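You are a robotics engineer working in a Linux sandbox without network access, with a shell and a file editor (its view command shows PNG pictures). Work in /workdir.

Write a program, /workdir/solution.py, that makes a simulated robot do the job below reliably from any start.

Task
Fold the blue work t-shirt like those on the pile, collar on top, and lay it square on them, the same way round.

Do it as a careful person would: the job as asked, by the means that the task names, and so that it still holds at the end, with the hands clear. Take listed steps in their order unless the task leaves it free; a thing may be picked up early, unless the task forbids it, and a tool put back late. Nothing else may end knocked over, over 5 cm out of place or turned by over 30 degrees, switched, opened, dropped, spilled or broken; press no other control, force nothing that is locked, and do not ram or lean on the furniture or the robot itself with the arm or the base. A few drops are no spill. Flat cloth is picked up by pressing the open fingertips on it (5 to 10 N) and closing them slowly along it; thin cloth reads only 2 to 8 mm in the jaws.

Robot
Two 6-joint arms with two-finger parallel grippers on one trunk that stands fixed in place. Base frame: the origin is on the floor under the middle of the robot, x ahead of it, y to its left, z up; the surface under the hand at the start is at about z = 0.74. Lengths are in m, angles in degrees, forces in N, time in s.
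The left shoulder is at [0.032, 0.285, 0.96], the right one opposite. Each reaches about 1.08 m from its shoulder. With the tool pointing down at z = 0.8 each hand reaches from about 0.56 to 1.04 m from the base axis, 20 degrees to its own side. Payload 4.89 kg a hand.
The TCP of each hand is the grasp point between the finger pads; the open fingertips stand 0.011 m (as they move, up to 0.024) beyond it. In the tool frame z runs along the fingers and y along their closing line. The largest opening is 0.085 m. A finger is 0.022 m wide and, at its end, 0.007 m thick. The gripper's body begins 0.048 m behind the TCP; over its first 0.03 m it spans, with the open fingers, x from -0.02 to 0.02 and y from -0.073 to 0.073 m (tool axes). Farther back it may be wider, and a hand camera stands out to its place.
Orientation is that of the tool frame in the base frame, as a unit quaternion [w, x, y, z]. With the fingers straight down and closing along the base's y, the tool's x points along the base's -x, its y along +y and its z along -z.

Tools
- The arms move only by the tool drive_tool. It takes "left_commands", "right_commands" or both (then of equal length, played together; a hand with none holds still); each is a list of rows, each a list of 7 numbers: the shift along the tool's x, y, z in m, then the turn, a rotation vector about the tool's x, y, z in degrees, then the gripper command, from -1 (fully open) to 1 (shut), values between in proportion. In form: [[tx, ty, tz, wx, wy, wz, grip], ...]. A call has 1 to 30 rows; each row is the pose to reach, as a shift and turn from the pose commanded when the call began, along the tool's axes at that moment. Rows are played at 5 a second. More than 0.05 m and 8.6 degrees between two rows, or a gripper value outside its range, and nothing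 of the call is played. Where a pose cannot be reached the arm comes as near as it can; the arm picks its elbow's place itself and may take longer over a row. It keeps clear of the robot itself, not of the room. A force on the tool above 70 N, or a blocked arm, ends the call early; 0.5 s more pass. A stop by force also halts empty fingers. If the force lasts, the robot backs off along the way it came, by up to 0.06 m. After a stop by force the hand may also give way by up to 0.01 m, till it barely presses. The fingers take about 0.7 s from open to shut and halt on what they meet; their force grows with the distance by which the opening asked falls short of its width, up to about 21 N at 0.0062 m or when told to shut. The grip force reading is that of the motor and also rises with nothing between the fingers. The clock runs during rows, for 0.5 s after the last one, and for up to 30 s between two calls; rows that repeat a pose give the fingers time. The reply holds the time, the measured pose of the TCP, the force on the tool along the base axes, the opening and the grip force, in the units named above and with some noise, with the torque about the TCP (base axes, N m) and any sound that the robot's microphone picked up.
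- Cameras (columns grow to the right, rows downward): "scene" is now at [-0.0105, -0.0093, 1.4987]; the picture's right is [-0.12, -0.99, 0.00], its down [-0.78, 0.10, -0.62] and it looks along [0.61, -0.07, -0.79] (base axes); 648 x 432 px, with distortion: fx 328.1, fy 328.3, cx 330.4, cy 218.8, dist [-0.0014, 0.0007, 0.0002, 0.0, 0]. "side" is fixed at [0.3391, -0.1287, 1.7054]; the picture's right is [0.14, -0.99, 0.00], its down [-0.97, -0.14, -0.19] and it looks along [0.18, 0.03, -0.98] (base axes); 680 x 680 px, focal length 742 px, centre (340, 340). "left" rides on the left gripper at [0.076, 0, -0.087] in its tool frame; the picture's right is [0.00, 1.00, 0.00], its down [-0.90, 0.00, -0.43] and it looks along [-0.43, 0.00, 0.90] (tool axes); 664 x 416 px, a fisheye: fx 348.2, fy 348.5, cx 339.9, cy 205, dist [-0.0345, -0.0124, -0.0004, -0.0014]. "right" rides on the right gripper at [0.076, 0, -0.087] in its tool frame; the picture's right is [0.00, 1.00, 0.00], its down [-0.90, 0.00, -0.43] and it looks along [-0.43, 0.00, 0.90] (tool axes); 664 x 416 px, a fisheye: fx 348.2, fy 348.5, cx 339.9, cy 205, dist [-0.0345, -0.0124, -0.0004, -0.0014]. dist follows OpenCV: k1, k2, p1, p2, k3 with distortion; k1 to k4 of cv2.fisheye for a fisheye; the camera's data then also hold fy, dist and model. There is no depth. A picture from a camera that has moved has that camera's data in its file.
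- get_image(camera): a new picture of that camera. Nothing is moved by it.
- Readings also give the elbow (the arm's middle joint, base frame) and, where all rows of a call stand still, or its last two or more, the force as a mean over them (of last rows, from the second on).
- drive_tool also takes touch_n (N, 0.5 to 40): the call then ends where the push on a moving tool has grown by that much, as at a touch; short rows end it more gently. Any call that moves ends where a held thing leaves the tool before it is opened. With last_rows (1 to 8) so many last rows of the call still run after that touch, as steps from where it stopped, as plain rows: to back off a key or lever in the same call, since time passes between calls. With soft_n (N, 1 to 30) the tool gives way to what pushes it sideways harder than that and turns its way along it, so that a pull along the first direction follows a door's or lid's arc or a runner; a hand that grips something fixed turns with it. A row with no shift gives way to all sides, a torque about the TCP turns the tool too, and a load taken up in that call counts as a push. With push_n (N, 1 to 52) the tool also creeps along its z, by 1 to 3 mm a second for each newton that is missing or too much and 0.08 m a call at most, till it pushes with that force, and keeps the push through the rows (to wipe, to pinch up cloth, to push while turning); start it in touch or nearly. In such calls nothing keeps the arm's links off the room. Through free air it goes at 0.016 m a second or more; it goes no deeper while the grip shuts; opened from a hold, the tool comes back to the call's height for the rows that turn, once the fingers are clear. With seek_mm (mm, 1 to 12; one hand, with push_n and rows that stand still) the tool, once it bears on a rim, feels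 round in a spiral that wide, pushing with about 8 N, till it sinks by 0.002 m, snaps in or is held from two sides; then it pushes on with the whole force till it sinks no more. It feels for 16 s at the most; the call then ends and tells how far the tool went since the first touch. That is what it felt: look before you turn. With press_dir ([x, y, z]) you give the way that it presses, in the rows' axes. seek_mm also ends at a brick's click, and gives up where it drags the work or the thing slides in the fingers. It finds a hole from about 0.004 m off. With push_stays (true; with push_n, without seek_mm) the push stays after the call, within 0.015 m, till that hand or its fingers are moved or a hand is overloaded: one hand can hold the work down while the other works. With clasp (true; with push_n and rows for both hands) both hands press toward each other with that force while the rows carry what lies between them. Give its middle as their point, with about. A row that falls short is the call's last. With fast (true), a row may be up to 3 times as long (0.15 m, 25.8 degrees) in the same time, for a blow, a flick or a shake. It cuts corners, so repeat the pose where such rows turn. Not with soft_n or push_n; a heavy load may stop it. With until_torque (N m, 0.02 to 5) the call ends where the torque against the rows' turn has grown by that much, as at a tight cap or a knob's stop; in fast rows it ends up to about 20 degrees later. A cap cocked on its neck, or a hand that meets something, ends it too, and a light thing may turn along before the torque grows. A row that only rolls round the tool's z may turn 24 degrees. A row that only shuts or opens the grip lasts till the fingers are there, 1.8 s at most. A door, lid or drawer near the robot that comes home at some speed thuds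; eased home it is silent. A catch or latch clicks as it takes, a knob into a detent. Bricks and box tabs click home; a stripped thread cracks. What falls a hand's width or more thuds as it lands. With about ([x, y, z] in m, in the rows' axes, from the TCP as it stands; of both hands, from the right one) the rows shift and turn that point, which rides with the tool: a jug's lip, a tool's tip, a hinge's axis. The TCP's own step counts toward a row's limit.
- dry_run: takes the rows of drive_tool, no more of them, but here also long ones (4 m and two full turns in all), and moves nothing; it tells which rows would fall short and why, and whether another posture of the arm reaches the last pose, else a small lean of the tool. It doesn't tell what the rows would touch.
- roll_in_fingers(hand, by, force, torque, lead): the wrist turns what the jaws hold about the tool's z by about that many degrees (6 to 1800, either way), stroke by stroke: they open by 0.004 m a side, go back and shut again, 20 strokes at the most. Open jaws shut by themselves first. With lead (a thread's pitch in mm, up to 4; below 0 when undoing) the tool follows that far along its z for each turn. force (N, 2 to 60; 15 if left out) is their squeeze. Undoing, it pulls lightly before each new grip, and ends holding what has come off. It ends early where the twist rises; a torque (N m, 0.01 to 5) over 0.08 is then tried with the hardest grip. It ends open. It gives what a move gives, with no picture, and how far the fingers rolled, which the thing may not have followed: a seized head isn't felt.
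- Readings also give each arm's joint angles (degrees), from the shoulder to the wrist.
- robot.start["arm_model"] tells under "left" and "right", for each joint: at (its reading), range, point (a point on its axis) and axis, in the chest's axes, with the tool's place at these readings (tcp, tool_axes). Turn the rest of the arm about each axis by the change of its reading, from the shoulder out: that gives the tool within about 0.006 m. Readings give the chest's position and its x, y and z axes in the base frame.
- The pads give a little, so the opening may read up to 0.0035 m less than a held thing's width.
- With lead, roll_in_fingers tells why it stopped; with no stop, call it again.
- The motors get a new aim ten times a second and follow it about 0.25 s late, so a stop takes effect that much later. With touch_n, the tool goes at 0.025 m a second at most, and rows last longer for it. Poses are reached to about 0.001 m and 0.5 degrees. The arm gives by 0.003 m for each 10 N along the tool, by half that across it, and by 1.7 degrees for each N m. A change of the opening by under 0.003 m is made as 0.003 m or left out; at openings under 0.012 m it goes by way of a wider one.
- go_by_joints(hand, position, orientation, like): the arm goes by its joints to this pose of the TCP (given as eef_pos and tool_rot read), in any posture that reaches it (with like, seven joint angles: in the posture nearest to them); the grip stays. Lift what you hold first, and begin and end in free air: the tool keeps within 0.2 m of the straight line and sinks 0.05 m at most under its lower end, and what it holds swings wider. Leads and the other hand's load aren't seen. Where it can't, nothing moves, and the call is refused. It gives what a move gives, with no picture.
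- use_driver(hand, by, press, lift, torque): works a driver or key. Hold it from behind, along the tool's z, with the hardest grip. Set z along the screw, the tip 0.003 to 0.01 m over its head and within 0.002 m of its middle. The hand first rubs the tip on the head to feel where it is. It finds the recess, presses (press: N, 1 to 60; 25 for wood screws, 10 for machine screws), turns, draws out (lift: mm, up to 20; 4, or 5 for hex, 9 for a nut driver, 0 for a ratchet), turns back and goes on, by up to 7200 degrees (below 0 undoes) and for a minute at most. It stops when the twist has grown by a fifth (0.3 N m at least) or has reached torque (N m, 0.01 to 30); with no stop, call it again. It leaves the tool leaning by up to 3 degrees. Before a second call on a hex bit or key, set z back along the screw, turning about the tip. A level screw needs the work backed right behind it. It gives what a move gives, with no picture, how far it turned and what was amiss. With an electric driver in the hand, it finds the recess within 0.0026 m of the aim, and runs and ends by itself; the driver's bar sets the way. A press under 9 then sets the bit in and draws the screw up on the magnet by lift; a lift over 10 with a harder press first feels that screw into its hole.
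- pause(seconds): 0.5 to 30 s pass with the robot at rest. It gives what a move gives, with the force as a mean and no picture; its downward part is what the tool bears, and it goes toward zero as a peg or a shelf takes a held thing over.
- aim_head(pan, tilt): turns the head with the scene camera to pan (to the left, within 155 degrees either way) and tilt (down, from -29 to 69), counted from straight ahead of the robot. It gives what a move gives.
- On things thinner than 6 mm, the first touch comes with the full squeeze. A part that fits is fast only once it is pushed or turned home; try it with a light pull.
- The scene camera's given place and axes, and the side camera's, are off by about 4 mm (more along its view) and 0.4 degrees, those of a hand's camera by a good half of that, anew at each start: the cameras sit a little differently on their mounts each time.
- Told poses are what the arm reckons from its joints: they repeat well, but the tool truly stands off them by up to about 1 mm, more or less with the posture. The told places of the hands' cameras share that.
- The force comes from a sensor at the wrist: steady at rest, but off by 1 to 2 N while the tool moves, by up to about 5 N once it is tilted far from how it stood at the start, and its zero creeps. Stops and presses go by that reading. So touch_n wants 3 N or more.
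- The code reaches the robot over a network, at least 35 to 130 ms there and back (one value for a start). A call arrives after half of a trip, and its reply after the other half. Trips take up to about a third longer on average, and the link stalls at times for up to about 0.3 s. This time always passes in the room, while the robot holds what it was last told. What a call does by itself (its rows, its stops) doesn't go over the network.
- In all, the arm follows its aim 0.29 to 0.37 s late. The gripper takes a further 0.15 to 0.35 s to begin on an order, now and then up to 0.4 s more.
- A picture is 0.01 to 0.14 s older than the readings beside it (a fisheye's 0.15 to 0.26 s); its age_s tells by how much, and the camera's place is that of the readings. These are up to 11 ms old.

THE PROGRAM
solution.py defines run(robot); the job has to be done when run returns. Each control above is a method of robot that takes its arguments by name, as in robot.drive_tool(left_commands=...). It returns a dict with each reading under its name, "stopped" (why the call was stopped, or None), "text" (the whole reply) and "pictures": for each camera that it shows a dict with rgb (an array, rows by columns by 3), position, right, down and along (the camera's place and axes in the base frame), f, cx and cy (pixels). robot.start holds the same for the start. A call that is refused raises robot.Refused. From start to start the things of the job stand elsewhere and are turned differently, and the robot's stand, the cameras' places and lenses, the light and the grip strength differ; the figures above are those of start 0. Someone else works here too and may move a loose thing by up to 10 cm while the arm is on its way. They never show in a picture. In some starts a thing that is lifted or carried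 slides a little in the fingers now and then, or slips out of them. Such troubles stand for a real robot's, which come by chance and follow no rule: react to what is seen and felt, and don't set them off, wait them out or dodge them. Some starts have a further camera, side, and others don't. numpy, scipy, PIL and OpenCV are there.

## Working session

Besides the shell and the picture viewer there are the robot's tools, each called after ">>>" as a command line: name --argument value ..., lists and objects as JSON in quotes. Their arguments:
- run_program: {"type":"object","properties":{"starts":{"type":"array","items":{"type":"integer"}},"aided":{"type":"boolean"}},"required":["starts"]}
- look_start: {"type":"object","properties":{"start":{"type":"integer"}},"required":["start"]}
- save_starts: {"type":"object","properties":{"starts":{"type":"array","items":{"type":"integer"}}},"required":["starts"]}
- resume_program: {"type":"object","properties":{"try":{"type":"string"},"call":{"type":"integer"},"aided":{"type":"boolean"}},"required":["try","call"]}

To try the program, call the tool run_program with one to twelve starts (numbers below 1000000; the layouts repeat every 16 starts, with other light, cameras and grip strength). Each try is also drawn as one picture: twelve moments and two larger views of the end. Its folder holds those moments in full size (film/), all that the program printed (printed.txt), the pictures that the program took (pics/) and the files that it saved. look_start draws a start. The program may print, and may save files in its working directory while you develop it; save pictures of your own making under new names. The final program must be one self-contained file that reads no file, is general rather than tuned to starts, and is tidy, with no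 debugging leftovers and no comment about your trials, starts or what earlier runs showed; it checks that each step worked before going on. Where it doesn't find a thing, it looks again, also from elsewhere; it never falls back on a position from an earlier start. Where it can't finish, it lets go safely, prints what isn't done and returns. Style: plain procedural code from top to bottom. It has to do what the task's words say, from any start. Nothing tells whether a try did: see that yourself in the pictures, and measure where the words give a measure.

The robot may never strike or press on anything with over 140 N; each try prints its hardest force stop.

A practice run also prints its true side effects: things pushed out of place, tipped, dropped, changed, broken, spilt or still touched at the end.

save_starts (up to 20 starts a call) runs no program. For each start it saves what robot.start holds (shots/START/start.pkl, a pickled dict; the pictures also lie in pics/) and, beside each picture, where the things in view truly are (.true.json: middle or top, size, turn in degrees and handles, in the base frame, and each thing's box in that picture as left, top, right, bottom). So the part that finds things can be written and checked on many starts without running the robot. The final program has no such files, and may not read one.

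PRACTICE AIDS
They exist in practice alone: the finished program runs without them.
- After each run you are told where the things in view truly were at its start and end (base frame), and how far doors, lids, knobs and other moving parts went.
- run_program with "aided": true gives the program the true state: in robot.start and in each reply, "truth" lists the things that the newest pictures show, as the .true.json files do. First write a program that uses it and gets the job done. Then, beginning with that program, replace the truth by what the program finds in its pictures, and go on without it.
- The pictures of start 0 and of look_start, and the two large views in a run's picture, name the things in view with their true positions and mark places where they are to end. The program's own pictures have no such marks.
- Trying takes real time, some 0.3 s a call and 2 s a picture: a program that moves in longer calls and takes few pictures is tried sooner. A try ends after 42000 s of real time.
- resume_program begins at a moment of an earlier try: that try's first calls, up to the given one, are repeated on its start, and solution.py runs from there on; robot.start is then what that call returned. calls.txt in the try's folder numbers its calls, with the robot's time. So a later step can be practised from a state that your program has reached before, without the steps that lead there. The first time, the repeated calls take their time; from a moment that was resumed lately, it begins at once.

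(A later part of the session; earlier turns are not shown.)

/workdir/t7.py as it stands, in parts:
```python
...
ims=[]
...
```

```bash
cd /workdir && ls runs/031_start48 | tr '\n' ' '; cat seq.py; cat sides.py
```

```text
calls.txt d001_tip.png d002_hem.png d003_collar.png d004_front.png d005_rough.png d006_tip.png d007_hem.png d008_collar.png d009_rough.png d010_rough.png d011_rough.png d012_rough.png d013_rough.png d014_rough.png d015_tip.png d016_head_end.png d017_side_end.png film film.png log.txt p001_scene.pkl p002_left.pkl p003_right.pkl p004_scene.pkl p005_scene.pkl p006_right.pkl p007_scene.pkl p008_right.pkl p009_right.pkl p010_scene.pkl p011_scene.pkl p012_left.pkl p013_scene.pkl p014_scene.pkl p015_right.pkl p016_scene.pkl p017_scene.pkl p018_left.pkl p019_right.pkl p020_scene.pkl p021_scene.pkl p022_left.pkl p023_scene.pkl p024_left.pkl p025_right.pkl p026_left.pkl p027_right.pkl p028_scene.pkl p029_left.pkl p030_right.pkl p031_left.pkl p032_right.pkl p033_scene.pkl p034_right.pkl p035_right.pkl p036_scene.pkl p037_scene.pkl p038_left.pkl p039_scene.pkl p040_scene.pkl p041_right.pkl p042_scene.pkl p043_scene.pkl p044_left.pkl p045_right.pkl p046_scene.pkl p047_scene.pkl p048_left.pkl p049_scene.pkl p050_left.pkl p051_right.pkl p052_left.pkl p053_right.pkl p054_scene.pkl p055_left.pkl p056_right.pkl p057_left.pkl p058_right.pkl p059_scene.pkl p060_left.pkl p061_right.pkl p062_left.pkl p063_right.pkl p064_scene.pkl p065_left.pkl p066_right.pkl p067_left.pkl p068_right.pkl p069_scene.pkl p070_left.pkl p071_right.pkl p072_left.pkl p073_right.pkl p074_scene.pkl p075_left.pkl p076_right.pkl p077_left.pkl p078_right.pkl p079_scene.pkl p080_scene.pkl p081_right.pkl p082_scene.pkl p083_scene.pkl p084_left.pkl p085_scene.pkl pics printed.txt solution.py import sys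,glob,cv2,numpy as np
d='runs/'+sys.argv[1]; C=int(sys.argv[2]); ims=[]
for n in sys.argv[3:]:
    f=glob.glob(f'{d}/d{int(n):03d}*')[0]; im=cv2.imread(f)
    if 'side' in f:
        c=ndc=None
        b=im.astype(float); m=(b[...,0]>1.25*b[...,1]+5)&(b[...,0]>1.3*b[...,2])
        im=im
    im=(255*(im/255.)**0.6).astype('u1'); W=1800//C; im=cv2.resize(im,(W,W*416//664),interpolation=cv2.INTER_AREA)
    cv2.putText(im,f.split('/')[-1][:-4],(5,20),0,0.6,(0,0,255),1); ims.append(im)
while len(ims)%C: ims.append(ims[0]*0)
cv2.imwrite('v/m0.png',np.vstack([np.hstack(ims[i:i+C]) for i in range(0,len(ims),C)]))
import sys,re,glob
for d in sorted(sum([glob.glob(f'runs/{r}_start*') for r in sys.argv[1:]],[])):
    last=None; lines=open(d+'/log.txt').read().split('\n'); moves=[]
    for l in lines:
        if l.startswith('t='): moves.append(l)
        if l.startswith('hanging'): last=(l.split()[1::2],re.findall(r'w=([-\d.e]+)',moves[-1]),[x.split(',')[1] for x in re.findall(r'F\[(.*?)\]',moves[-1])],[x.split(',')[1] for x in re.findall(r'F\[(.*?)\]',moves[-2])], '1.40' in moves[-1].split('|')[1] or '1.41' in moves[-1].split('|')[1])
        if l.startswith('side'): print(d[5:],'FIRST' if last[4] else '     ','hang',*last[0],'w',*last[1],'Fy',*last[3],'->',*last[2],l[l.index('faults')+6:].rsplit(' ',1)[0])
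```

```bash
cd /workdir && cat > tv.py <<'EOF'
import sys,glob,cv2,numpy as np
# tv.py COLS RUN:K:N,N,... ; crops top views round the shirt
C=int(sys.argv[1]); ims=[]
for a in sys.argv[2:]:
    run,k,ns=a.split(':')
    for n in ns.split(','):
        f=glob.glob(f'runs/{run}_start{k}/d{int(n):03d}*')[0]; im=cv2.imread(f)
        m=(im[...,0]<10)&(im[...,2]>250)
        ys,xs=np.nonzero(m); cy,cx=(ys.min()+ys.max())//2,(xs.min()+xs.max())//2
        im=cv2.copyMakeBorder(im,200,200,200,200,0)[cy+200-150:cy+200+150,cx+200-170:cx+200+170]
        im=(255*(im/255.)**0.6).astype('u1'); W=1800//C; im=cv2.resize(im,(W,W*300//340),interpolation=cv2.INTER_CUBIC)
        cv2.putText(im,k+' '+f.split('/')[-1][:-4],(5,20),0,0.6,(0,0,255),2); ims.append(im)
while len(ims)%C: ims.append(ims[0]*0)
cv2.imwrite('v/m0.png',np.vstack([np.hstack(ims[i:i+C]) for i in range(0,len(ims),C)]))
EOF
ls runs/031_start58 | grep '^d' | tr '\n' ' '; python3 tv.py 4 031:48:4,5,9,10,11,12,13,14
```

```text
d001_tip.png d002_hem.png d003_collar.png d004_rough.png d005_rough.png d006_rough.png d007_rough.png d008_rough.png d009_rough.png d010_tip.png d011_tip.png d012_hem.png d013_collar.png d014_tip.png d015_tip.png d016_tip.png d017_tip.png d018_tip.png d019_head_end.png d020_side_end.png 
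```

View /workdir/v/m0.png

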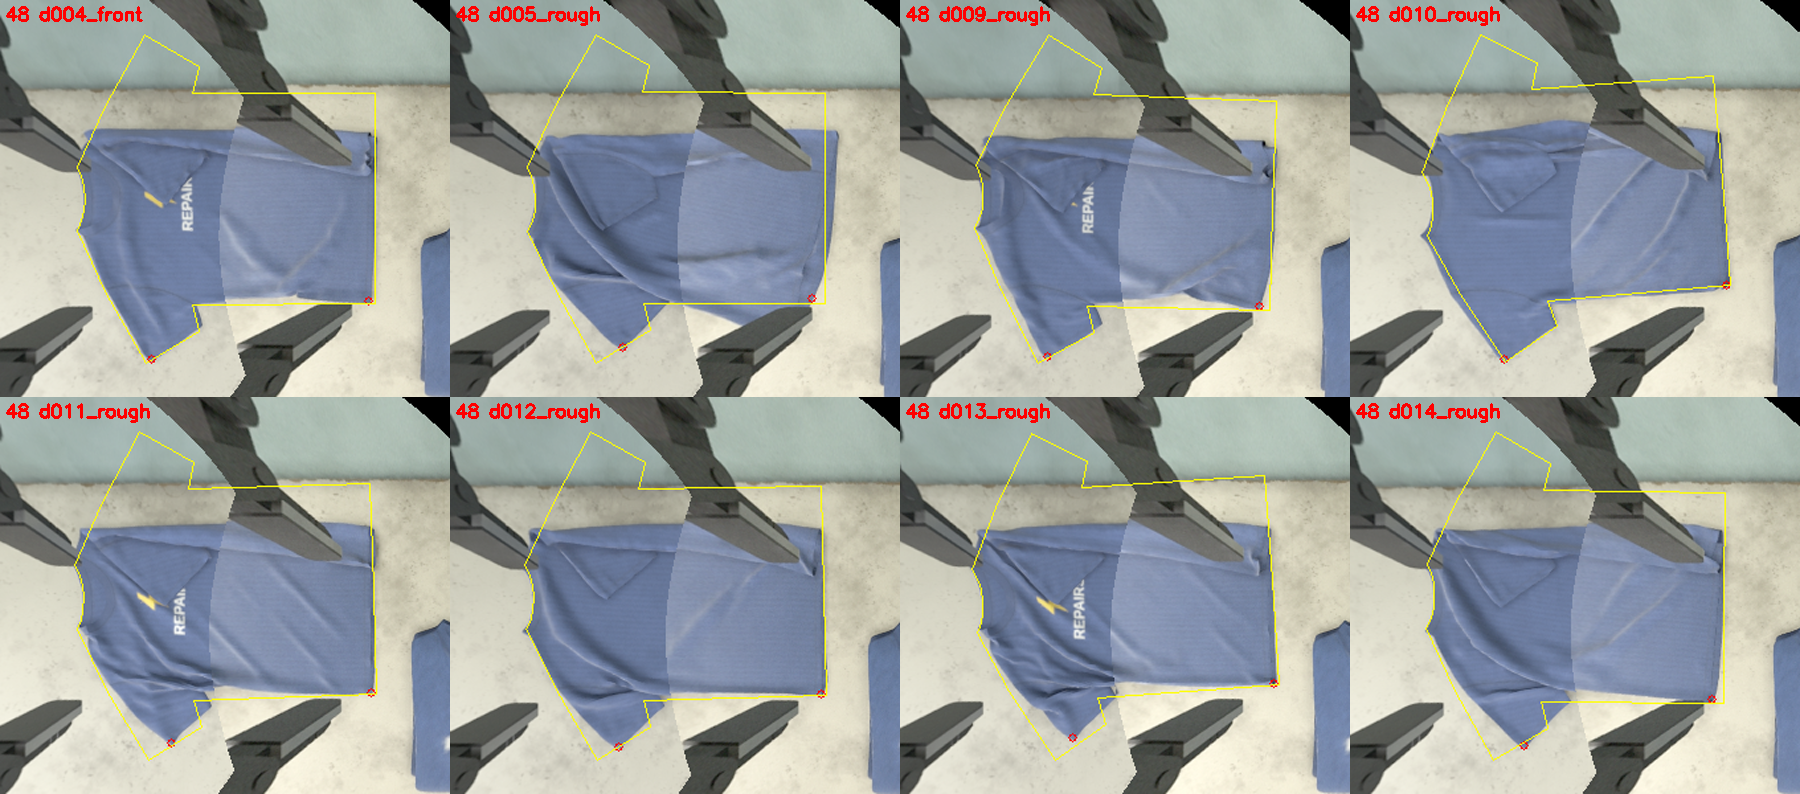

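```bash
cd /workdir && python3 tv.py 4 031:58:4,5,6,7,8,9 031:51:$(ls runs/031_start51 | grep -E '^d.*(flat|front|rough)' | sed 's/d0*\([0-9]*\)_.*/\1/' | head -6 | paste -sd,) && grep -n "truth" runs/031_start53/log.txt | head -2
```

```text
1:   truth scene [[0.345, 0.098, 0.742], [0.483, 0.095, 0.741], [0.414, -0.013, 0.743], [0.405, 0.144, 0.741]] [0.626, 0.091, 0.749] 0.13 0.881
3:   truth left [[0.345, 0.098, 0.742], [0.483, 0.095, 0.741], [0.414, -0.013, 0.743], [0.405, 0.144, 0.741]] [0.626, 0.091, 0.749] 0.13 0.881
```

View /workdir/v/m0.png

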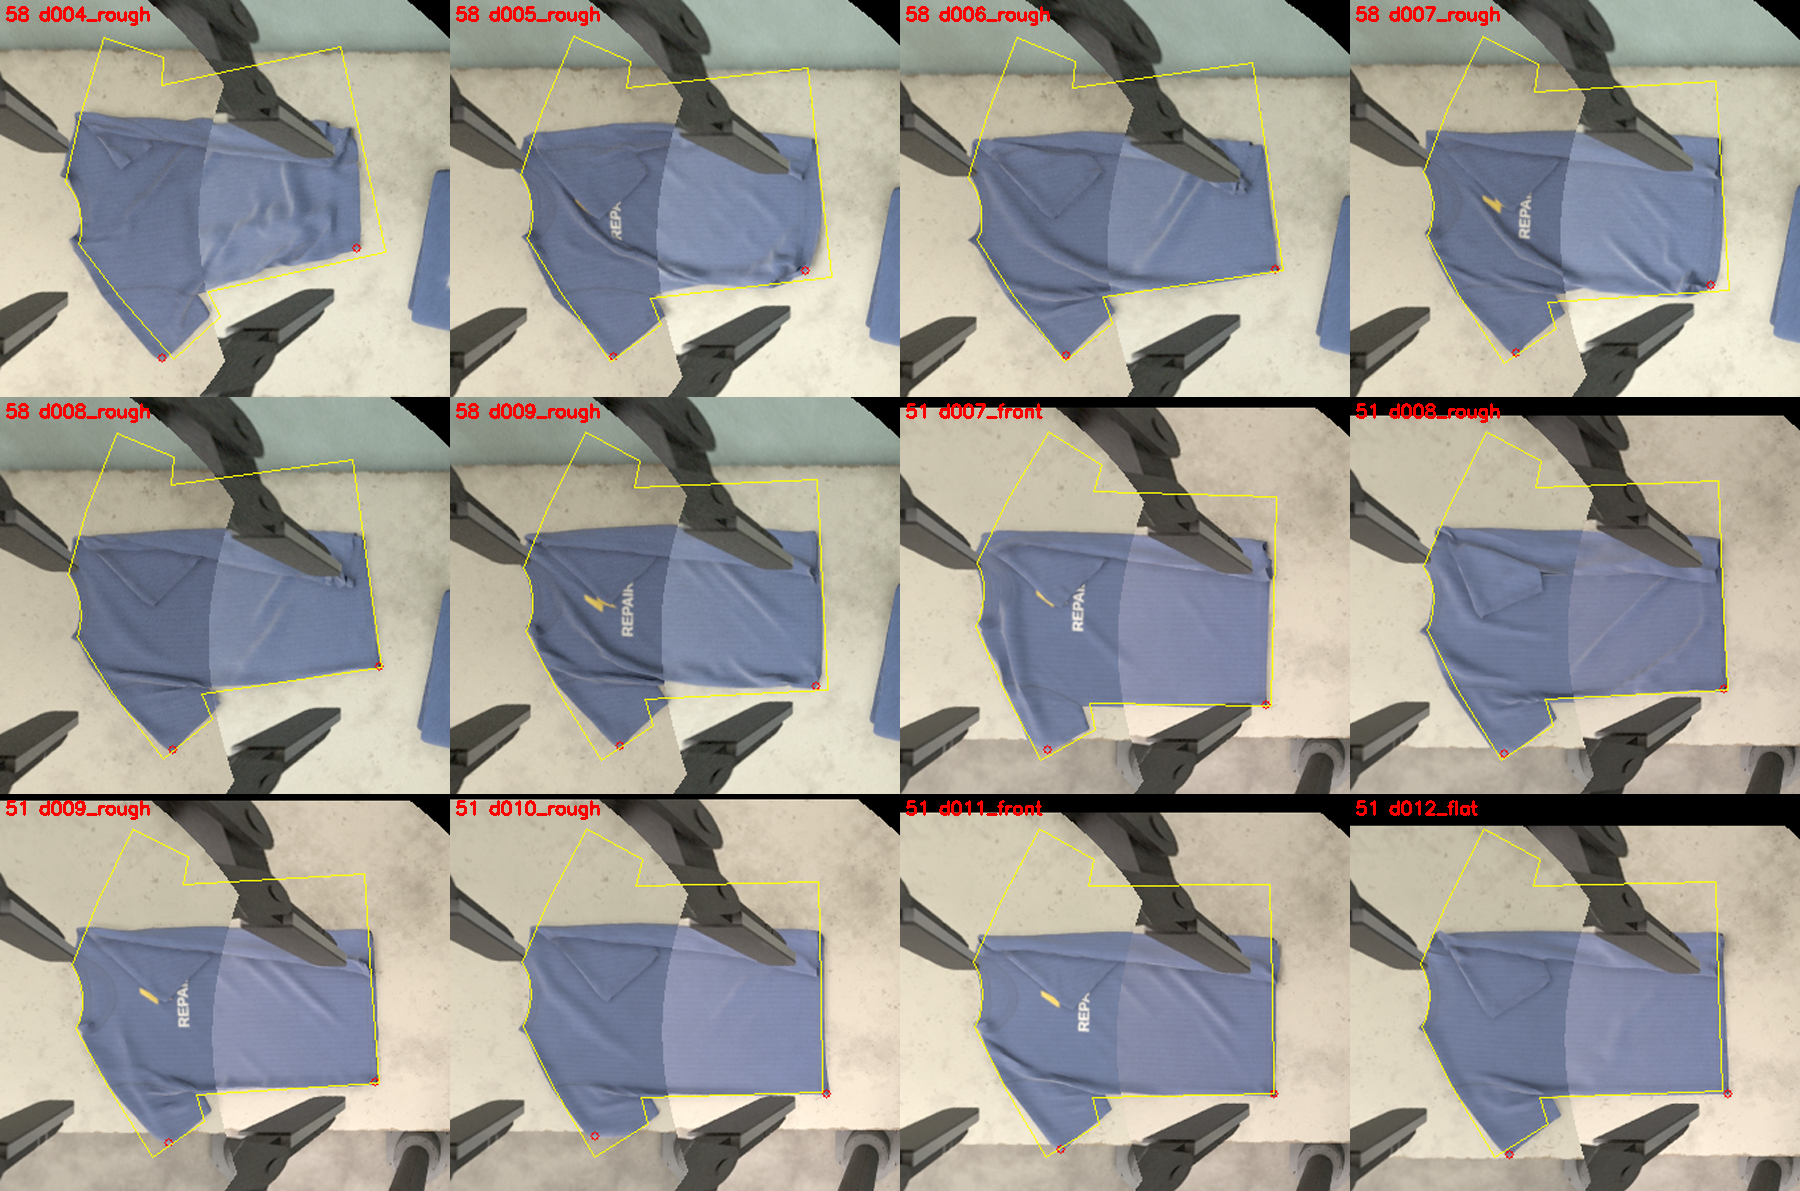

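```bash
cd /workdir && cat > tug.py <<'EOF'
import sys,re,glob,ast,numpy as np
for d in sorted(sum([glob.glob(f'runs/{r}_start*') for r in sys.argv[1:]],[])):
    tr=None
    for l in open(d+'/log.txt'):
        if l.startswith('   truth'):
            m=re.match(r'\s+truth \w+ (\[\[.*\]\]) (\[.*?\]) (\S+) (\S+)',l)
            if m: tr=(np.array(ast.literal_eval(m[1])),np.array(ast.literal_eval(m[2])),m[4])
        if tr and l.startswith(('side','far fold','strip [')):
            c,n,z=tr; S=c[2:][c[2:,0].argmin()]; H=c[:2][c[:2,0].argmin()]; H2=c[:2][c[:2,0].argmax()]
            print(d[-7:],l[:8].split('[')[0].ljust(9),'neck',n[:2],'tip',(S-n)[:2].round(3),np.linalg.norm(S-n).round(3),'corner',(H-n)[:2].round(3),'far corner',(H2-n)[:2].round(3),'top',z, l[l.index('faults')+6:].split('face')[0] if 'faults' in l else l[l.index('flap'):].strip() if 'flap' in l else l[l.index('length'):].strip())
EOF
python3 tug.py 031 | grep -B1 -A1 "far fold" | grep -v '^--'
```

```text
start49 side      neck [0.811 0.718] tip [-0.346 -0.147] 0.376 corner [-0.232 -0.668] far corner [ 0.041 -0.653] top 0.766  [0.0, 0.023, 0.655, -0.019, 0.32] 
start49 far fold  neck [0.626 0.706] tip [-0.347 -0.13 ] 0.371 corner [-0.228 -0.656] far corner [ 0.032 -0.65 ] top 0.765 flap 0.196 0.066
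start49 strip     neck [0.626 0.707] tip [-0.049 -0.121] 0.131 corner [-0.077 -0.664] far corner [ 0.035 -0.652] top 0.772 length 0.678 width 0.285
start52 side      neck [0.924 0.627] tip [-0.337 -0.152] 0.37 corner [-0.217 -0.669] far corner [ 0.055 -0.652] top 0.767  [0.059, 0.017, 0.624, 0.012, 0.24] 
start52 far fold  neck [0.691 0.61 ] tip [-0.341 -0.131] 0.365 corner [-0.215 -0.661] far corner [ 0.037 -0.651] top 0.766 flap 0.195 0.07
start52 strip     neck [0.692 0.611] tip [-0.039 -0.119] 0.125 corner [-0.074 -0.663] far corner [ 0.037 -0.652] top 0.773 length 0.68 width 0.28
start53 side      neck [0.77  0.445] tip [-0.34  -0.154] 0.373 corner [-0.212 -0.669] far corner [ 0.06  -0.652] top 0.769  [0.0, -0.07, 0.519, 0.164, 0.36] 
start53 far fold  neck [0.628 0.424] tip [-0.344 -0.128] 0.367 corner [-0.211 -0.654] far corner [ 0.039 -0.647] top 0.769 flap 0.193 0.063
start53 strip     neck [0.63  0.425] tip [-0.043 -0.116] 0.124 corner [-0.08 -0.66] far corner [ 0.039 -0.648] top 0.77 length 0.683 width 0.282
start55 side      neck [0.801 0.387] tip [-0.344 -0.15 ] 0.375 corner [-0.206 -0.674] far corner [ 0.065 -0.653] top 0.774  [0.0, 0.005, 0.504, 0.177, 0.4] 
start55 far fold  neck [0.621 0.366] tip [-0.342 -0.13 ] 0.366 corner [-0.201 -0.659] far corner [ 0.058 -0.645] top 0.773 flap 0.199 0.062
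start55 strip     neck [0.622 0.367] tip [-0.036 -0.123] 0.128 corner [-0.042 -0.659] far corner [ 0.058 -0.647] top 0.774 length 0.68 width 0.277
start57 side      neck [0.804 0.465] tip [-0.335 -0.164] 0.373 corner [-0.206 -0.674] far corner [ 0.062 -0.655] top 0.769  [0.24, -0.059, 0.749, 0.087, 0.36] 
start57 far fold  neck [0.62  0.447] tip [-0.337 -0.142] 0.366 corner [-0.207 -0.662] far corner [ 0.047 -0.65 ] top 0.769 flap 0.195 0.066
start57 strip     neck [0.621 0.447] tip [-0.032 -0.126] 0.13 corner [-0.093 -0.662] far corner [ 0.046 -0.65 ] top 0.774 length 0.676 width 0.292
start60 side      neck [0.871 0.534] tip [-0.349 -0.141] 0.376 corner [-0.241 -0.668] far corner [ 0.048 -0.662] top 0.772  [0.133, 0.031, 0.53, -0.105, 0.4] 
start60 far fold  neck [0.632 0.526] tip [-0.345 -0.126] 0.367 corner [-0.234 -0.657] far corner [ 0.044 -0.656] top 0.772 flap 0.195 0.078
start60 strip     neck [0.633 0.527] tip [-0.044 -0.121] 0.129 corner [-0.073 -0.658] far corner [ 0.043 -0.657] top 0.773 length 0.673 width 0.286
start62 side      neck [0.862 0.488] tip [-0.35  -0.147] 0.38 corner [-0.23  -0.673] far corner [ 0.044 -0.66 ] top 0.763  [0.0, 0.192, 0.521, 0.019, 0.28] 
start62 far fold  neck [0.624 0.471] tip [-0.337 -0.139] 0.365 corner [-0.22  -0.659] far corner [ 0.032 -0.653] top 0.763 flap 0.201 0.064
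start62 strip     neck [0.625 0.472] tip [-0.053 -0.122] 0.133 corner [-0.074 -0.665] far corner [ 0.032 -0.654] top 0.772 length 0.681 width 0.282
start63 side      neck [0.795 0.572] tip [-0.341 -0.161] 0.377 corner [-0.211 -0.675] far corner [ 0.059 -0.655] top 0.766  [0.0, 0.114, 0.702, 0.114, 0.48] 
start63 far fold  neck [0.621 0.554] tip [-0.342 -0.14 ] 0.37 corner [-0.206 -0.666] far corner [ 0.048 -0.649] top 0.766 flap 0.203 0.067
start63 strip     neck [0.622 0.555] tip [-0.029 -0.114] 0.118 corner [-0.084 -0.667] far corner [ 0.048 -0.65 ] top 0.773 length 0.685 width 0.29
```

```bash
cd /workdir && python3 sides.py 026 031 | awk '{$1=$1};1' | sed 's/_start/ /; s/face //; s/hang //; s/, / /g' | cut -c1-150
```

```text
026 32 FIRST 0.504 0.636 w 0.0037 0.0031 Fy -1.2 1.9 -> -2.6 2.9 [0.015 -0.695 0.499 0.678 2.0] False
026 32 0.568 0.657 w 0.0037 0.0028 Fy -0.3 0.7 -> -1.8 2.0 [0.855 -1.642 2.85 0.567 2.0] False
026 33 FIRST 0.508 0.639 w 0.0035 0.0024 Fy -1.8 1.0 -> -2.8 2.6 [0.02 0.072 0.281 0.189 2.0] True
026 33 0.46 0.646 w 0.0046 0.0046 Fy -1.8 0.8 -> -3.9 2.4 [0.18 -0.015 0.747 0.011 0.36] False
026 35 FIRST 0.484 0.615 w 0.0032 0.0024 Fy -3.0 3.9 -> -4.2 5.0 [0.601 -3.824 0.754 1.297 2.0] True
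026 35 FIRST 0.492 0.645 w 0.0036 0.0032 Fy -0.6 1.4 -> -2.4 3.6 [0.0 -1.156 0.228 0.685 2.0] False
026 35 0.532 0.643 w 0.0032 0.0024 Fy 0.6 0.7 -> -0.5 1.6 [0.068 -1.645 1.191 0.044 0.92] True
026 35 0.444 0.633 w 0.0029 0.0024 Fy 0.6 0.3 -> -0.5 1.9 [0.0 -0.434 0.361 0.643 2.0] False
026 35 0.5 0.676 w 0.0032 0.0024 Fy 0.6 0.1 -> -1.9 3.3 [0.0 -3.36 2.041 -0.118 1.28] False
026 36 FIRST 0.504 0.651 w 0.0036 0.0027 Fy -0.2 1.4 -> -2.6 3.6 [0.829 -0.7 0.196 0.079 1.92] True
026 36 0.472 0.656 w 0.004 0.0023 Fy 0.7 0.7 -> -1.7 2.6 [0.204 -0.592 0.353 -0.287 0.84] False
026 38 FIRST 0.492 0.625 w 0.0036 0.0023 Fy -2.2 2.0 -> -2.4 3.1 [0.568 -0.548 0.302 0.53 2.0] True
026 38 0.452 0.652 w 0.0029 0.0036 Fy -1.1 0.8 -> -3.6 3.4 [0.352 -0.09 0.234 0.159 0.8] False
026 39 FIRST 0.52 0.641 w 0.0041 0.0031 Fy -1.4 1.1 -> -4.2 4.1 [0.237 -2.188 0.105 0.549 2.0] True
026 39 0.556 0.637 w 0.0037 0.0031 Fy -0.3 -0.3 -> -1.2 1.1 [0.132 -1.022 1.13 -0.082 0.72] False
026 39 0.396 0.635 w 0.0031 0.0027 Fy 0.7 0.7 -> -1.1 2.1 [0.121 -0.199 0.84 0.988 2.0] True
026 39 0.456 0.654 w 0.0037 0.0027 Fy -0.7 0.1 -> -3.0 3.0 [0.022 -2.122 1.477 0.286 1.04] False
026 39 0.508 0.62 w 0.0041 0.0027 Fy -0.4 0.0 -> -1.0 0.7 [0.035 -1.074 0.307 0.149 0.92] True
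026 39 0.584 0.643 w 0.0037 0.0024 Fy -0.3 -0.8 -> -1.4 2.1 [0.109 -2.875 2.829 0.073 0.56] False
026 40 FIRST 0.492 0.63 w 0.0036 0.0023 Fy -2.7 1.0 -> -3.6 2.8 [0.468 -0.348 0.243 0.37 2.0] True
026 40 0.46 0.654 w 0.004 0.0027 Fy -1.1 0.5 -> -2.9 2.2 [0.309 0.208 0.343 -0.047 0.32] False
026 42 FIRST 0.524 0.644 w 0.0027 0.0036 Fy -1.4 0.8 -> -2.6 2.3 [1.578 -4.456 3.635 -0.062 1.8] False
026 42 FIRST 0.5 0.635 w 0.0044 0.0024 Fy -1.5 1.6 -> -2.8 2.5 [0.0 -1.805 0.133 0.738 2.0] True
026 42 FIRST 0.508 0.635 w 0.0041 0.0044 Fy -1.6 1.6 -> -3.8 3.1 [0.0 -0.862 0.345 0.61 2.0] True
026 42 0.444 0.649 w 0.0044 0.0048 Fy -0.5 0.2 -> -3.1 3.3 [0.385 0.033 0.781 -0.029 0.16] False
026 43 FIRST 0.48 0.62 w 0.0032 0.0024 Fy -2.7 2.0 -> -2.5 2.3 [1.228 -2.331 0.977 0.387 2.0] True
026 44 FIRST 0.504 0.626 w 0.004 0.002 Fy -2.0 2.0 -> -2.1 2.4 [0.634 -0.177 0.3 0.443 2.0] True
026 44 0.472 0.66 w 0.0032 0.0044 Fy -0.4 1.1 -> -3.7 3.7 [0.468 0.426 0.519 0.052 0.2] False
026 46 FIRST 0.508 0.634 w 0.0036 0.0024 Fy -2.1 1.1 -> -3.9 3.6 [1.033 -1.839 2.389 1.594 2.0] True
026 46 FIRST 0.492 0.64 w 0.0036 0.004 Fy -1.6 1.1 -> -3.4 3.4 [0.0 -0.574 0.516 0.848 2.0] False
026 46 0.456 0.65 w 0.0032 0.0032 Fy -0.6 0.4 -> -3.6 2.8 [0.338 0.211 0.331 0.104 0.6] True
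026 46 0.452 0.654 w 0.0044 0.0036 Fy -0.8 1.2 -> -4.9 4.4 [0.078 0.098 0.54 0.084 0.4] False
026 47 FIRST 0.516 0.648 w 0.0036 0.0024 Fy -0.8 1.0 -> -3.6 3.7 [0.573 -0.154 0.257 0.547 2.0] True
026 47 0.484 0.661 w 0.0044 0.0036 Fy 0.3 0.7 -> -3.5 4.6 [0.243 0.262 0.752 0.047 0.36] False
031 48 FIRST 0.516 0.653 w 0.0034 0.0019 Fy -0.8 0.0 -> -3.5 3.8 [0.297 -0.497 0.342 0.004 0.64] True
031 48 0.56 0.644 w 0.0042 0.0023 Fy 0.0 0.4 -> -1.7 2.0 [0.158 -1.06 1.503 0.013 0.52] False
031 48 FIRST 0.5 0.647 w 0.003 0.0027 Fy -0.3 1.6 -> -3.4 3.8 [1.154 -0.861 0.536 -0.171 0.44] True
031 48 FIRST 0.508 0.614 w 0.0023 0.0034 Fy 0.2 0.3 -> -0.2 1.1 [0.0 -0.297 0.142 0.44 1.08] False
031 48 FIRST 0.496 0.67 w 0.0019 0.0019 Fy -0.3 0.7 -> -1.8 2.3 [0.109 -0.46 1.373 0.167 0.64] True
031 48 FIRST 0.5 0.639 w 0.0034 0.0034 Fy 0.2 0.4 -> -2.4 3.2 [0.0 -0.352 1.235 0.128 0.68] False
031 48 FIRST 0.472 0.648 w 0.003 0.0034 Fy -0.2 0.3 -> -2.0 3.1 [0.0 -0.488 1.429 0.414 0.76] True
031 48 FIRST 0.512 0.632 w 0.0027 0.0027 Fy -0.3 0.4 -> -1.7 2.3 [0.0 -0.963 1.689 -0.051 0.92] False
031 49 FIRST 0.484 0.632 w 0.0039 0.002 Fy -2.0 1.4 -> -3.2 2.9 [1.311 -1.412 0.903 -0.422 2.08] True
031 49 FIRST 0.512 0.611 w 0.0035 0.0039 Fy -0.5 -0.5 -> -1.5 0.6 [0.0 -0.444 0.289 0.318 0.76] False
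031 49 FIRST 0.512 0.664 w 0.0027 0.0027 Fy -0.7 0.3 -> -2.7 2.4 [0.0 -0.029 0.447 0.078 0.36] True
031 49 0.456 0.651 w 0.0031 0.0027 Fy -0.4 -0.7 -> -6.3 5.5 [0.0 0.023 0.655 -0.019 0.32] False
031 51 FIRST 0.5 0.649 w 0.0037 0.0028 Fy -0.6 1.1 -> -3.0 3.2 [0.437 -0.497 0.607 -0.135 0.28] True
031 51 0.456 0.621 w 0.0032 0.0044 Fy 0.4 0.5 -> -1.7 2.9 [0.0 -0.305 0.319 0.258 1.32] False
031 51 FIRST 0.496 0.662 w 0.0028 0.0028 Fy -0.1 0.4 -> -3.4 4.3 [0.0 -0.262 1.05 0.366 1.24] True
031 51 FIRST 0.496 0.648 w 0.0037 0.0039 Fy 0.0 0.7 -> -2.3 2.4 [0.0 0.309 1.024 0.13 0.48] False
031 51 FIRST 0.472 0.67 w 0.0023 0.0037 Fy -0.2 0.7 -> -4.1 4.4 [0.25 -0.006 0.803 0.1 0.96] True
031 51 0.444 0.647 w 0.0028 0.0039 Fy -0.1 0.8 -> -3.2 3.7 [0.0 0.397 0.714 0.174 0.8] False
031 51 FIRST 0.48 0.62 w 0.0044 0.0023 Fy -2.5 2.1 -> -3.3 3.3 [0.278 -1.092 0.865 -0.139 0.64] True
031 51 FIRST 0.52 0.626 w 0.0044 0.0037 Fy -0.7 0.1 -> -1.1 2.0 [0.0 -0.451 1.101 0.332 1.32] False
031 51 FIRST 0.516 0.656 w 0.0032 0.0021 Fy -0.5 0.3 -> -1.9 3.0 [0.0 0.161 1.049 -0.063 0.32] True
031 51 FIRST 0.508 0.662 w 0.0044 0.0044 Fy -1.0 0.6 -> -3.7 3.9 [0.0 0.065 0.848 0.174 1.16] False
031 52 FIRST 0.48 0.64 w 0.003 0.003 Fy -1.8 1.0 -> -3.5 3.6 [0.0 -1.008 0.403 0.198 1.04] False
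031 52 FIRST 0.528 0.638 w 0.0034 0.0023 Fy -0.4 -0.5 -> -1.8 1.0 [0.0 -0.372 0.556 0.234 1.32] True
031 52 FIRST 0.496 0.636 w 0.003 0.0034 Fy -1.8 1.2 -> -3.6 4.1 [0.0 -0.874 0.085 0.095 0.68] False
031 52 FIRST 0.524 0.641 w 0.0034 0.0027 Fy -0.2 -0.1 -> -1.5 1.1 [0.0 -0.665 0.44 0.045 1.56] True
031 52 0.448 0.659 w 0.003 0.0042 Fy 0.0 0.9 -> -4.3 4.7 [0.0 -0.063 0.574 0.134 3.48] False
031 52 FIRST 0.492 0.662 w 0.0027 0.0027 Fy -0.1 0.4 -> -3.3 3.5 [0.278 -0.62 0.578 0.142 0.4] True
031 52 0.444 0.654 w 0.003 0.0053 Fy -0.7 0.4 -> -3.9 3.6 [0.059 0.017 0.624 0.012 0.24] False
031 53 FIRST 0.492 0.616 w 0.004 0.0032 Fy -2.9 2.2 -> -3.2 3.9 [0.0 -0.659 0.307 0.202 1.6] False
031 53 FIRST 0.528 0.658 w 0.0032 0.0027 Fy -0.4 0.8 -> -3.2 3.6 [0.0 -0.427 0.48 0.382 1.28] True
031 53 0.464 0.658 w 0.004 0.0036 Fy -0.5 1.3 -> -3.8 3.7 [0.0 -0.07 0.519 0.164 0.36] False
031 55 FIRST 0.512 0.628 w 0.0036 0.0036 Fy -1.5 2.3 -> -2.0 2.4 [0.0 -1.08 0.299 0.051 0.72] False
031 55 FIRST 0.524 0.646 w 0.0032 0.002 Fy 0.2 -0.1 -> -1.9 2.1 [0.0 -0.784 0.676 0.107 0.76] True
031 55 0.448 0.652 w 0.0036 0.0032 Fy -0.2 0.9 -> -2.9 2.7 [0.0 0.005 0.504 0.177 0.4] False
031 57 FIRST 0.524 0.619 w 0.0036 0.0032 Fy -2.9 1.9 -> -2.8 3.1 [0.0 -0.36 0.072 0.098 0.68] False
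031 57 FIRST 0.524 0.663 w 0.0021 0.0023 Fy 0.4 0.2 -> -1.3 1.7 [0.0 -0.259 0.542 0.131 0.4] True
031 57 0.448 0.654 w 0.0032 0.004 Fy -0.2 0.8 -> -4.7 4.6 [0.24 -0.059 0.749 0.087 0.36] False
031 58 FIRST 0.552 0.613 w 0.0031 0.0027 Fy -5.6 6.6 -> -7.0 7.9 [0.0 -2.193 0.65 1.239 3.56] False
031 58 FIRST 0.524 0.628 w 0.0035 0.0031 Fy -0.3 0.2 -> -1.4 1.4 [0.0 -2.059 0.283 0.652 2.36] True
031 58 FIRST 0.452 0.616 w 0.0039 0.0039 Fy 0.1 0.2 -> -1.3 1.4 [0.0 -0.573 0.338 0.815 3.56] False
031 58 FIRST 0.492 0.655 w 0.0035 0.0039 Fy -0.9 0.5 -> -2.9 3.4 [0.0 -1.428 0.795 0.364 1.32] True
031 58 FIRST 0.468 0.622 w 0.0035 0.0035 Fy -0.6 0.4 -> -1.9 2.1 [0.0 -0.225 0.611 0.822 2.84] False
031 58 FIRST 0.476 0.655 w 0.0023 0.0031 Fy -0.6 1.1 -> -3.5 4.0 [0.0 -0.978 1.144 0.287 0.88] True
031 60 FIRST 0.508 0.614 w 0.0036 0.0032 Fy -3.4 2.9 -> -4.3 4.4 [0.0 -0.524 0.115 0.171 2.0] False
031 60 FIRST 0.516 0.648 w 0.004 0.0032 Fy -0.7 1.2 -> -2.3 2.4 [0.0 -0.231 0.564 -0.046 0.28] True
031 60 0.46 0.654 w 0.0036 0.0044 Fy -0.7 0.9 -> -3.9 4.3 [0.133 0.031 0.53 -0.105 0.4] False
031 62 FIRST 0.524 0.634 w 0.0024 0.0035 Fy -1.2 2.0 -> -2.5 3.5 [0.0 -0.095 0.204 0.097 0.96] False
031 62 FIRST 0.524 0.659 w 0.004 0.0033 Fy 0.0 1.5 -> -1.7 2.5 [0.015 0.033 0.469 0.032 0.6] True
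031 62 0.472 0.657 w 0.004 0.0035 Fy 0.0 1.0 -> -4.7 5.9 [0.0 0.192 0.521 0.019 0.28] False
031 63 FIRST 0.524 0.615 w 0.0024 0.0037 Fy -2.9 2.6 -> -2.4 1.7 [0.0 -0.248 0.112 0.284 0.76] False
031 63 FIRST 0.532 0.664 w 0.0024 0.0031 Fy -0.9 0.5 -> -3.7 2.8 [0.0 -0.253 0.526 0.247 0.8] True
031 63 0.48 0.655 w 0.0037 0.0031 Fy -1.2 0.2 -> -5.1 3.9 [0.0 0.114 0.702 0.114 0.48] False
```

```bash
cd /workdir && grep -v -E "^   (truth|pic)" runs/031_start56/log.txt | sed -n 1,60p | cut -c1-260
```

```text
t=2.6 n=9 real=1 | l [0.42 0.62 1.05] F[-0.1, 0.2, 0.3] w=0.0452 | r [ 0.5 -0.3  1.2] F[0.4, 0.0, -0.4] w=0.0452
survey [([0.417, -0.466], np.float64(0.094)), ([0.526, 0.081], np.float64(0.036))] [0.911, 0.716]
lead 0.009 485
pile [0.422, -0.462, 7.214] bench {'front': 0.208, 'back': 0.997, 'left': 0.805, 'right': -0.518}
deep 0.134
t=10.5 n=7 real=1 | l [0.42 0.62 1.05] F[-0.3, 0.7, 0.0] w=0.0452 | r [0.474 0.086 1.04 ] F[-0.7, -0.2, -0.3] w=0.0853
tips [(-123, 62), (-167, 75), (176, 64), (-144, 17), (-70, 17), (-49, 34), (152, 20), (8, 83), (17, 106), (-32, 11), (108, 29), (69, 30), (42, 25), (18, 1)]
t=12.5 n=5 real=1 | l [0.42 0.62 1.05] F[0.2, 0.6, 0.6] w=0.0452 | r [ 0.479 -0.018  0.882] F[-1.2, 1.0, -0.3] w=0.0452
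target right [0.478, -0.018] [0.975, 0.222] 0.02 -> [0.478, -0.017] [0.985, 0.173]
t=14.4 n=5 real=19 | l [0.42 0.62 1.05] F[0.7, 0.5, -0.2] w=0.0452 | r [ 0.496 -0.012  0.768] F[-3.6, 3.4, 17.8] w=0.0421
t=16.9 n=2 real=75 | l [0.419 0.62  1.05 ] F[0.7, 0.2, -0.3] w=0.0452 | r [ 0.496 -0.016  0.769] F[-3.5, -5.1, 30.4] w=0.0044
t=20.3 n=13 real=59 | l [0.42 0.62 1.05] F[0.2, -0.3, -0.1] w=0.0452 | r [0.557 0.026 1.547] F[-0.6, 0.2, -2.8] w=0.0023
t=21.2 n=1 real=11 | l [0.42 0.62 1.05] F[0.4, 0.0, -0.8] w=0.0452 | r [0.55  0.024 1.56 ] F[0.2, 0.2, -2.9] w=0.0023
hanging 0.82 0 0.0
t=25.7 n=11 real=39 | l [0.42 0.62 1.05] F[0.7, 0.0, -0.6] w=0.0452 | r [ 0.549 -0.176  1.34 ] F[-0.8, 0.8, -1.1] w=0.0021
t=30.1 n=10 real=43 | l [0.616 0.074 0.881] F[0.0, 0.1, -0.1] w=0.0452 | r [ 0.55  -0.178  1.34 ] F[-0.3, 0.5, -2.4] w=0.0021
target left [0.618, 0.074] [0.0, -1.0] 0.1 -> [0.623, 0.077] [-0.235, -0.972]
t=32.0 n=5 real=27 | l [0.619 0.059 0.765] F[-0.5, -0.1, 7.8] w=0.0408 | r [ 0.549 -0.177  1.34 ] F[-0.3, 0.7, -1.4] w=0.0021
t=33.8 n=2 real=27 | l [0.62  0.059 0.767] F[-1.1, -0.9, 13.6] w=0.0057 | r [ 0.549 -0.177  1.34 ] F[-0.5, 0.9, -1.5] w=0.0021
t=37.4 n=14 real=59 | l [0.496 0.479 1.397] F[0.0, -1.7, -2.1] w=0.0031 | r [ 0.5   -0.256  1.4  ] F[-0.4, 2.3, -1.5] w=0.0021
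   >> stopped in row 3 (right hand): the force on the tool changed by as much as was asked; the commanded pose now lies on the row's line, as far along as the tool got
t=39.5 n=3 real=32 | l [0.499 0.505 1.399] F[0.1, -4.0, -1.1] w=0.0031 | r [ 0.5   -0.28   1.401] F[-1.2, 5.3, -1.6] w=0.0023
hanging 0.384 0 0.785
t=45.3 n=18 real=62 | l [0.754 0.545 0.874] F[0.2, -3.4, -0.5] w=0.0031 | r [ 0.754 -0.23   0.873] F[-0.9, 3.9, -0.4] w=0.0023
t=49.1 n=1 real=36 | l [0.754 0.547 0.875] F[0.1, -0.8, -0.5] w=0.0031 | r [ 0.754 -0.23   0.873] F[-0.2, 0.7, -1.0] w=0.0455
t=51.5 n=8 real=33 | l [0.754 0.547 0.875] F[-0.2, -0.6, -0.2] w=0.0031 | r [0.426 0.042 0.883] F[-0.3, 0.0, -0.6] w=0.0455
target right [0.427, 0.041] [1.0, 0.0] 0.1 -> [0.422, 0.041] [0.977, 0.214]
t=53.4 n=5 real=25 | l [0.754 0.547 0.875] F[0.3, -0.1, 0.0] w=0.0031 | r [0.442 0.045 0.764] F[-2.1, -0.4, 7.6] w=0.0408
t=55.4 n=2 real=35 | l [0.754 0.547 0.875] F[0.1, -0.2, -0.3] w=0.0031 | r [0.441 0.044 0.766] F[-0.4, -0.9, 9.5] w=0.0029
TROUBLE a place is out of reach
t=58.0 n=1 real=45 | l [0.754 0.547 0.875] F[0.3, 0.0, 0.0] w=0.0452 | r [0.441 0.044 0.766] F[-0.8, -1.4, 10.2] w=0.0029
t=60.2 n=7 real=36 | l [0.42  0.621 1.049] F[0.2, 0.0, -0.1] w=0.0452 | r [0.441 0.045 0.766] F[0.5, -1.4, 9.7] w=0.0029
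t=67.2 n=30 real=123 | l [0.421 0.621 1.049] F[0.7, 0.3, -0.1] w=0.0452 | r [0.661 0.043 0.943] F[-0.5, 0.6, 0.3] w=0.0023
t=68.3 n=2 real=24 | l [0.42  0.621 1.049] F[0.8, 0.0, 0.0] w=0.0452 | r [0.66  0.043 0.86 ] F[-0.4, 0.9, 0.4] w=0.0021
t=70.2 n=1 real=37 | l [0.421 0.621 1.049] F[0.9, 0.1, 0.1] w=0.0452 | r [0.66  0.043 0.859] F[-0.3, 0.3, -0.1] w=0.0452
t=72.6 n=8 real=34 | l [0.421 0.621 1.05 ] F[0.5, -0.3, -0.4] w=0.0452 | r [ 0.421 -0.398  1.05 ] F[-1.0, 0.4, -2.3] w=0.0452
t=73.8 n=2 real=1 | l [0.42  0.621 1.05 ] F[0.1, 0.1, -0.7] w=0.0452 | r [ 0.421 -0.4    1.05 ] F[-0.7, 0.2, -2.1] w=0.0452
t=77.5 n=8 real=1 | l [0.42 0.62 1.05] F[0.2, 0.2, 0.3] w=0.0452 | r [0.667 0.073 1.038] F[-0.6, 0.4, -0.2] w=0.0853
tips [(-121, 68), (-178, 59), (-81, 56), (-142, 19), (-155, 15), (163, 38), (-65, 10), (130, 39), (-40, 27), (-9, 31), (82, 48), (21, 26), (34, 37), (56, 11)]
t=79.5 n=5 real=1 | l [0.42 0.62 1.05] F[-0.2, -0.2, -0.6] w=0.0452 | r [ 0.65  -0.053  0.882] F[-0.2, 0.9, 0.4] w=0.0452
target right [0.65, -0.053] [0.78, 0.626] 0.02 ->
   >> right hand out of reach, approached as far as the arm can: row 7 (row 7: the arm would meet the robot's body; short by 0.003 m and 0.0 degrees)
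t=81.9 n=7 real=1 | l [0.42 0.62 1.05] F[-0.2, 0.6, -0.7] w=0.0452 | r [ 0.422 -0.397  1.048] F[-0.7, 0.1, -2.4] w=0.0452
t=85.4 n=8 real=2 | l [0.42 0.62 1.05] F[0.2, 0.0, -0.5] w=0.0452 | r [0.666 0.071 1.039] F[-0.2, 0.2, -0.2] w=0.0853
tips [(-121, 68), (-140, 23), (-81, 56), (-178, 55), (163, 38), (-64, 12), (-41, 31), (130, 37), (-7, 32), (81, 43), (20, 32), (35, 34), (57, 13)]
t=88.5 n=6 real=1 | l [0.42 0.62 1.05] F[0.5, 0.0, -0.3] w=0.0452 | r [ 0.628 -0.011  0.881] F[-0.6, 0.3, 0.0] w=0.0452
target right [0.628, -0.013] [0.684, 0.729] 0 -> [0.633, -0.008] [0.684, 0.729]
t=90.4 n=5 real=32 | l [0.419 0.62  1.05 ] F[0.5, 0.1, -0.1] w=0.0452 | r [0.645 0.002 0.772] F[-1.6, -4.7, 21.7] w=0.0424
t=92.2 n=2 real=63 | l [0.419 0.62  1.051] F[0.6, 0.0, -0.1] w=0.0452 | r [0.646 0.002 0.773] F[4.9, -8.5, 38.8] w=0.0073
t=95.8 n=14 real=84 | l [0.421 0.62  1.05 ] F[0.5, -0.7, -0.2] w=0.0452 | r [0.569 0.024 1.544] F[0.2, 0.3, -1.3] w=0.0047
t=96.8 n=1 real=20 | l [0.42 0.62 1.05] F[0.2, -0.3, -0.3] w=0.0452 | r [0.551 0.023 1.56 ] F[-0.2, -0.1, -2.9] w=0.0047
hanging 0.512 29 0.0
t=101.7 n=13 real=67 | l [0.42 0.62 1.05] F[0.4, 0.2, 0.1] w=0.0452 | r [ 0.55  -0.177  1.032] F[0.3, 1.0, -1.4] w=0.0047
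t=105.9 n=9 real=52 | l [0.552 0.209 0.881] F[-0.3, -0.4, 0.6] w=0.0452 | r [ 0.55  -0.177  1.032] F[-0.6, 0.3, -1.6] w=0.0047
target left [0.552, 0.209] [0.0, -1.0] 0.1 -> [0.528, 0.183] [0.147, -0.989]
t=108.0 n=6 real=46 | l [0.532 0.166 0.767] F[2.5, 1.3, 13.3] w=0.0416 | r [ 0.549 -0.176  1.032] F[-0.6, 0.2, -1.4] w=0.0047
t=110.5 n=2 real=63 | l [0.531 0.165 0.77 ] F[-3.9, 1.8, 31.7] w=0.0075 | r [ 0.549 -0.176  1.033] F[-0.7, 0.4, -1.2] w=0.0047
TROUBLE a place is out of reach
t=114.1 n=1 real=100 | l [0.53  0.164 0.773] F[0.6, 0.0, -0.3] w=0.0447 | r [ 0.549 -0.176  1.032] F[-0.9, 0.6, -0.9] w=0.0047
t=116.8 n=10 real=59 | l [0.424 0.621 1.04 ] F[0.1, -0.7, -0.5] w=0.0447 | r [ 0.55  -0.176  1.033] F[0.1, 0.4, -1.9] w=0.0047
```

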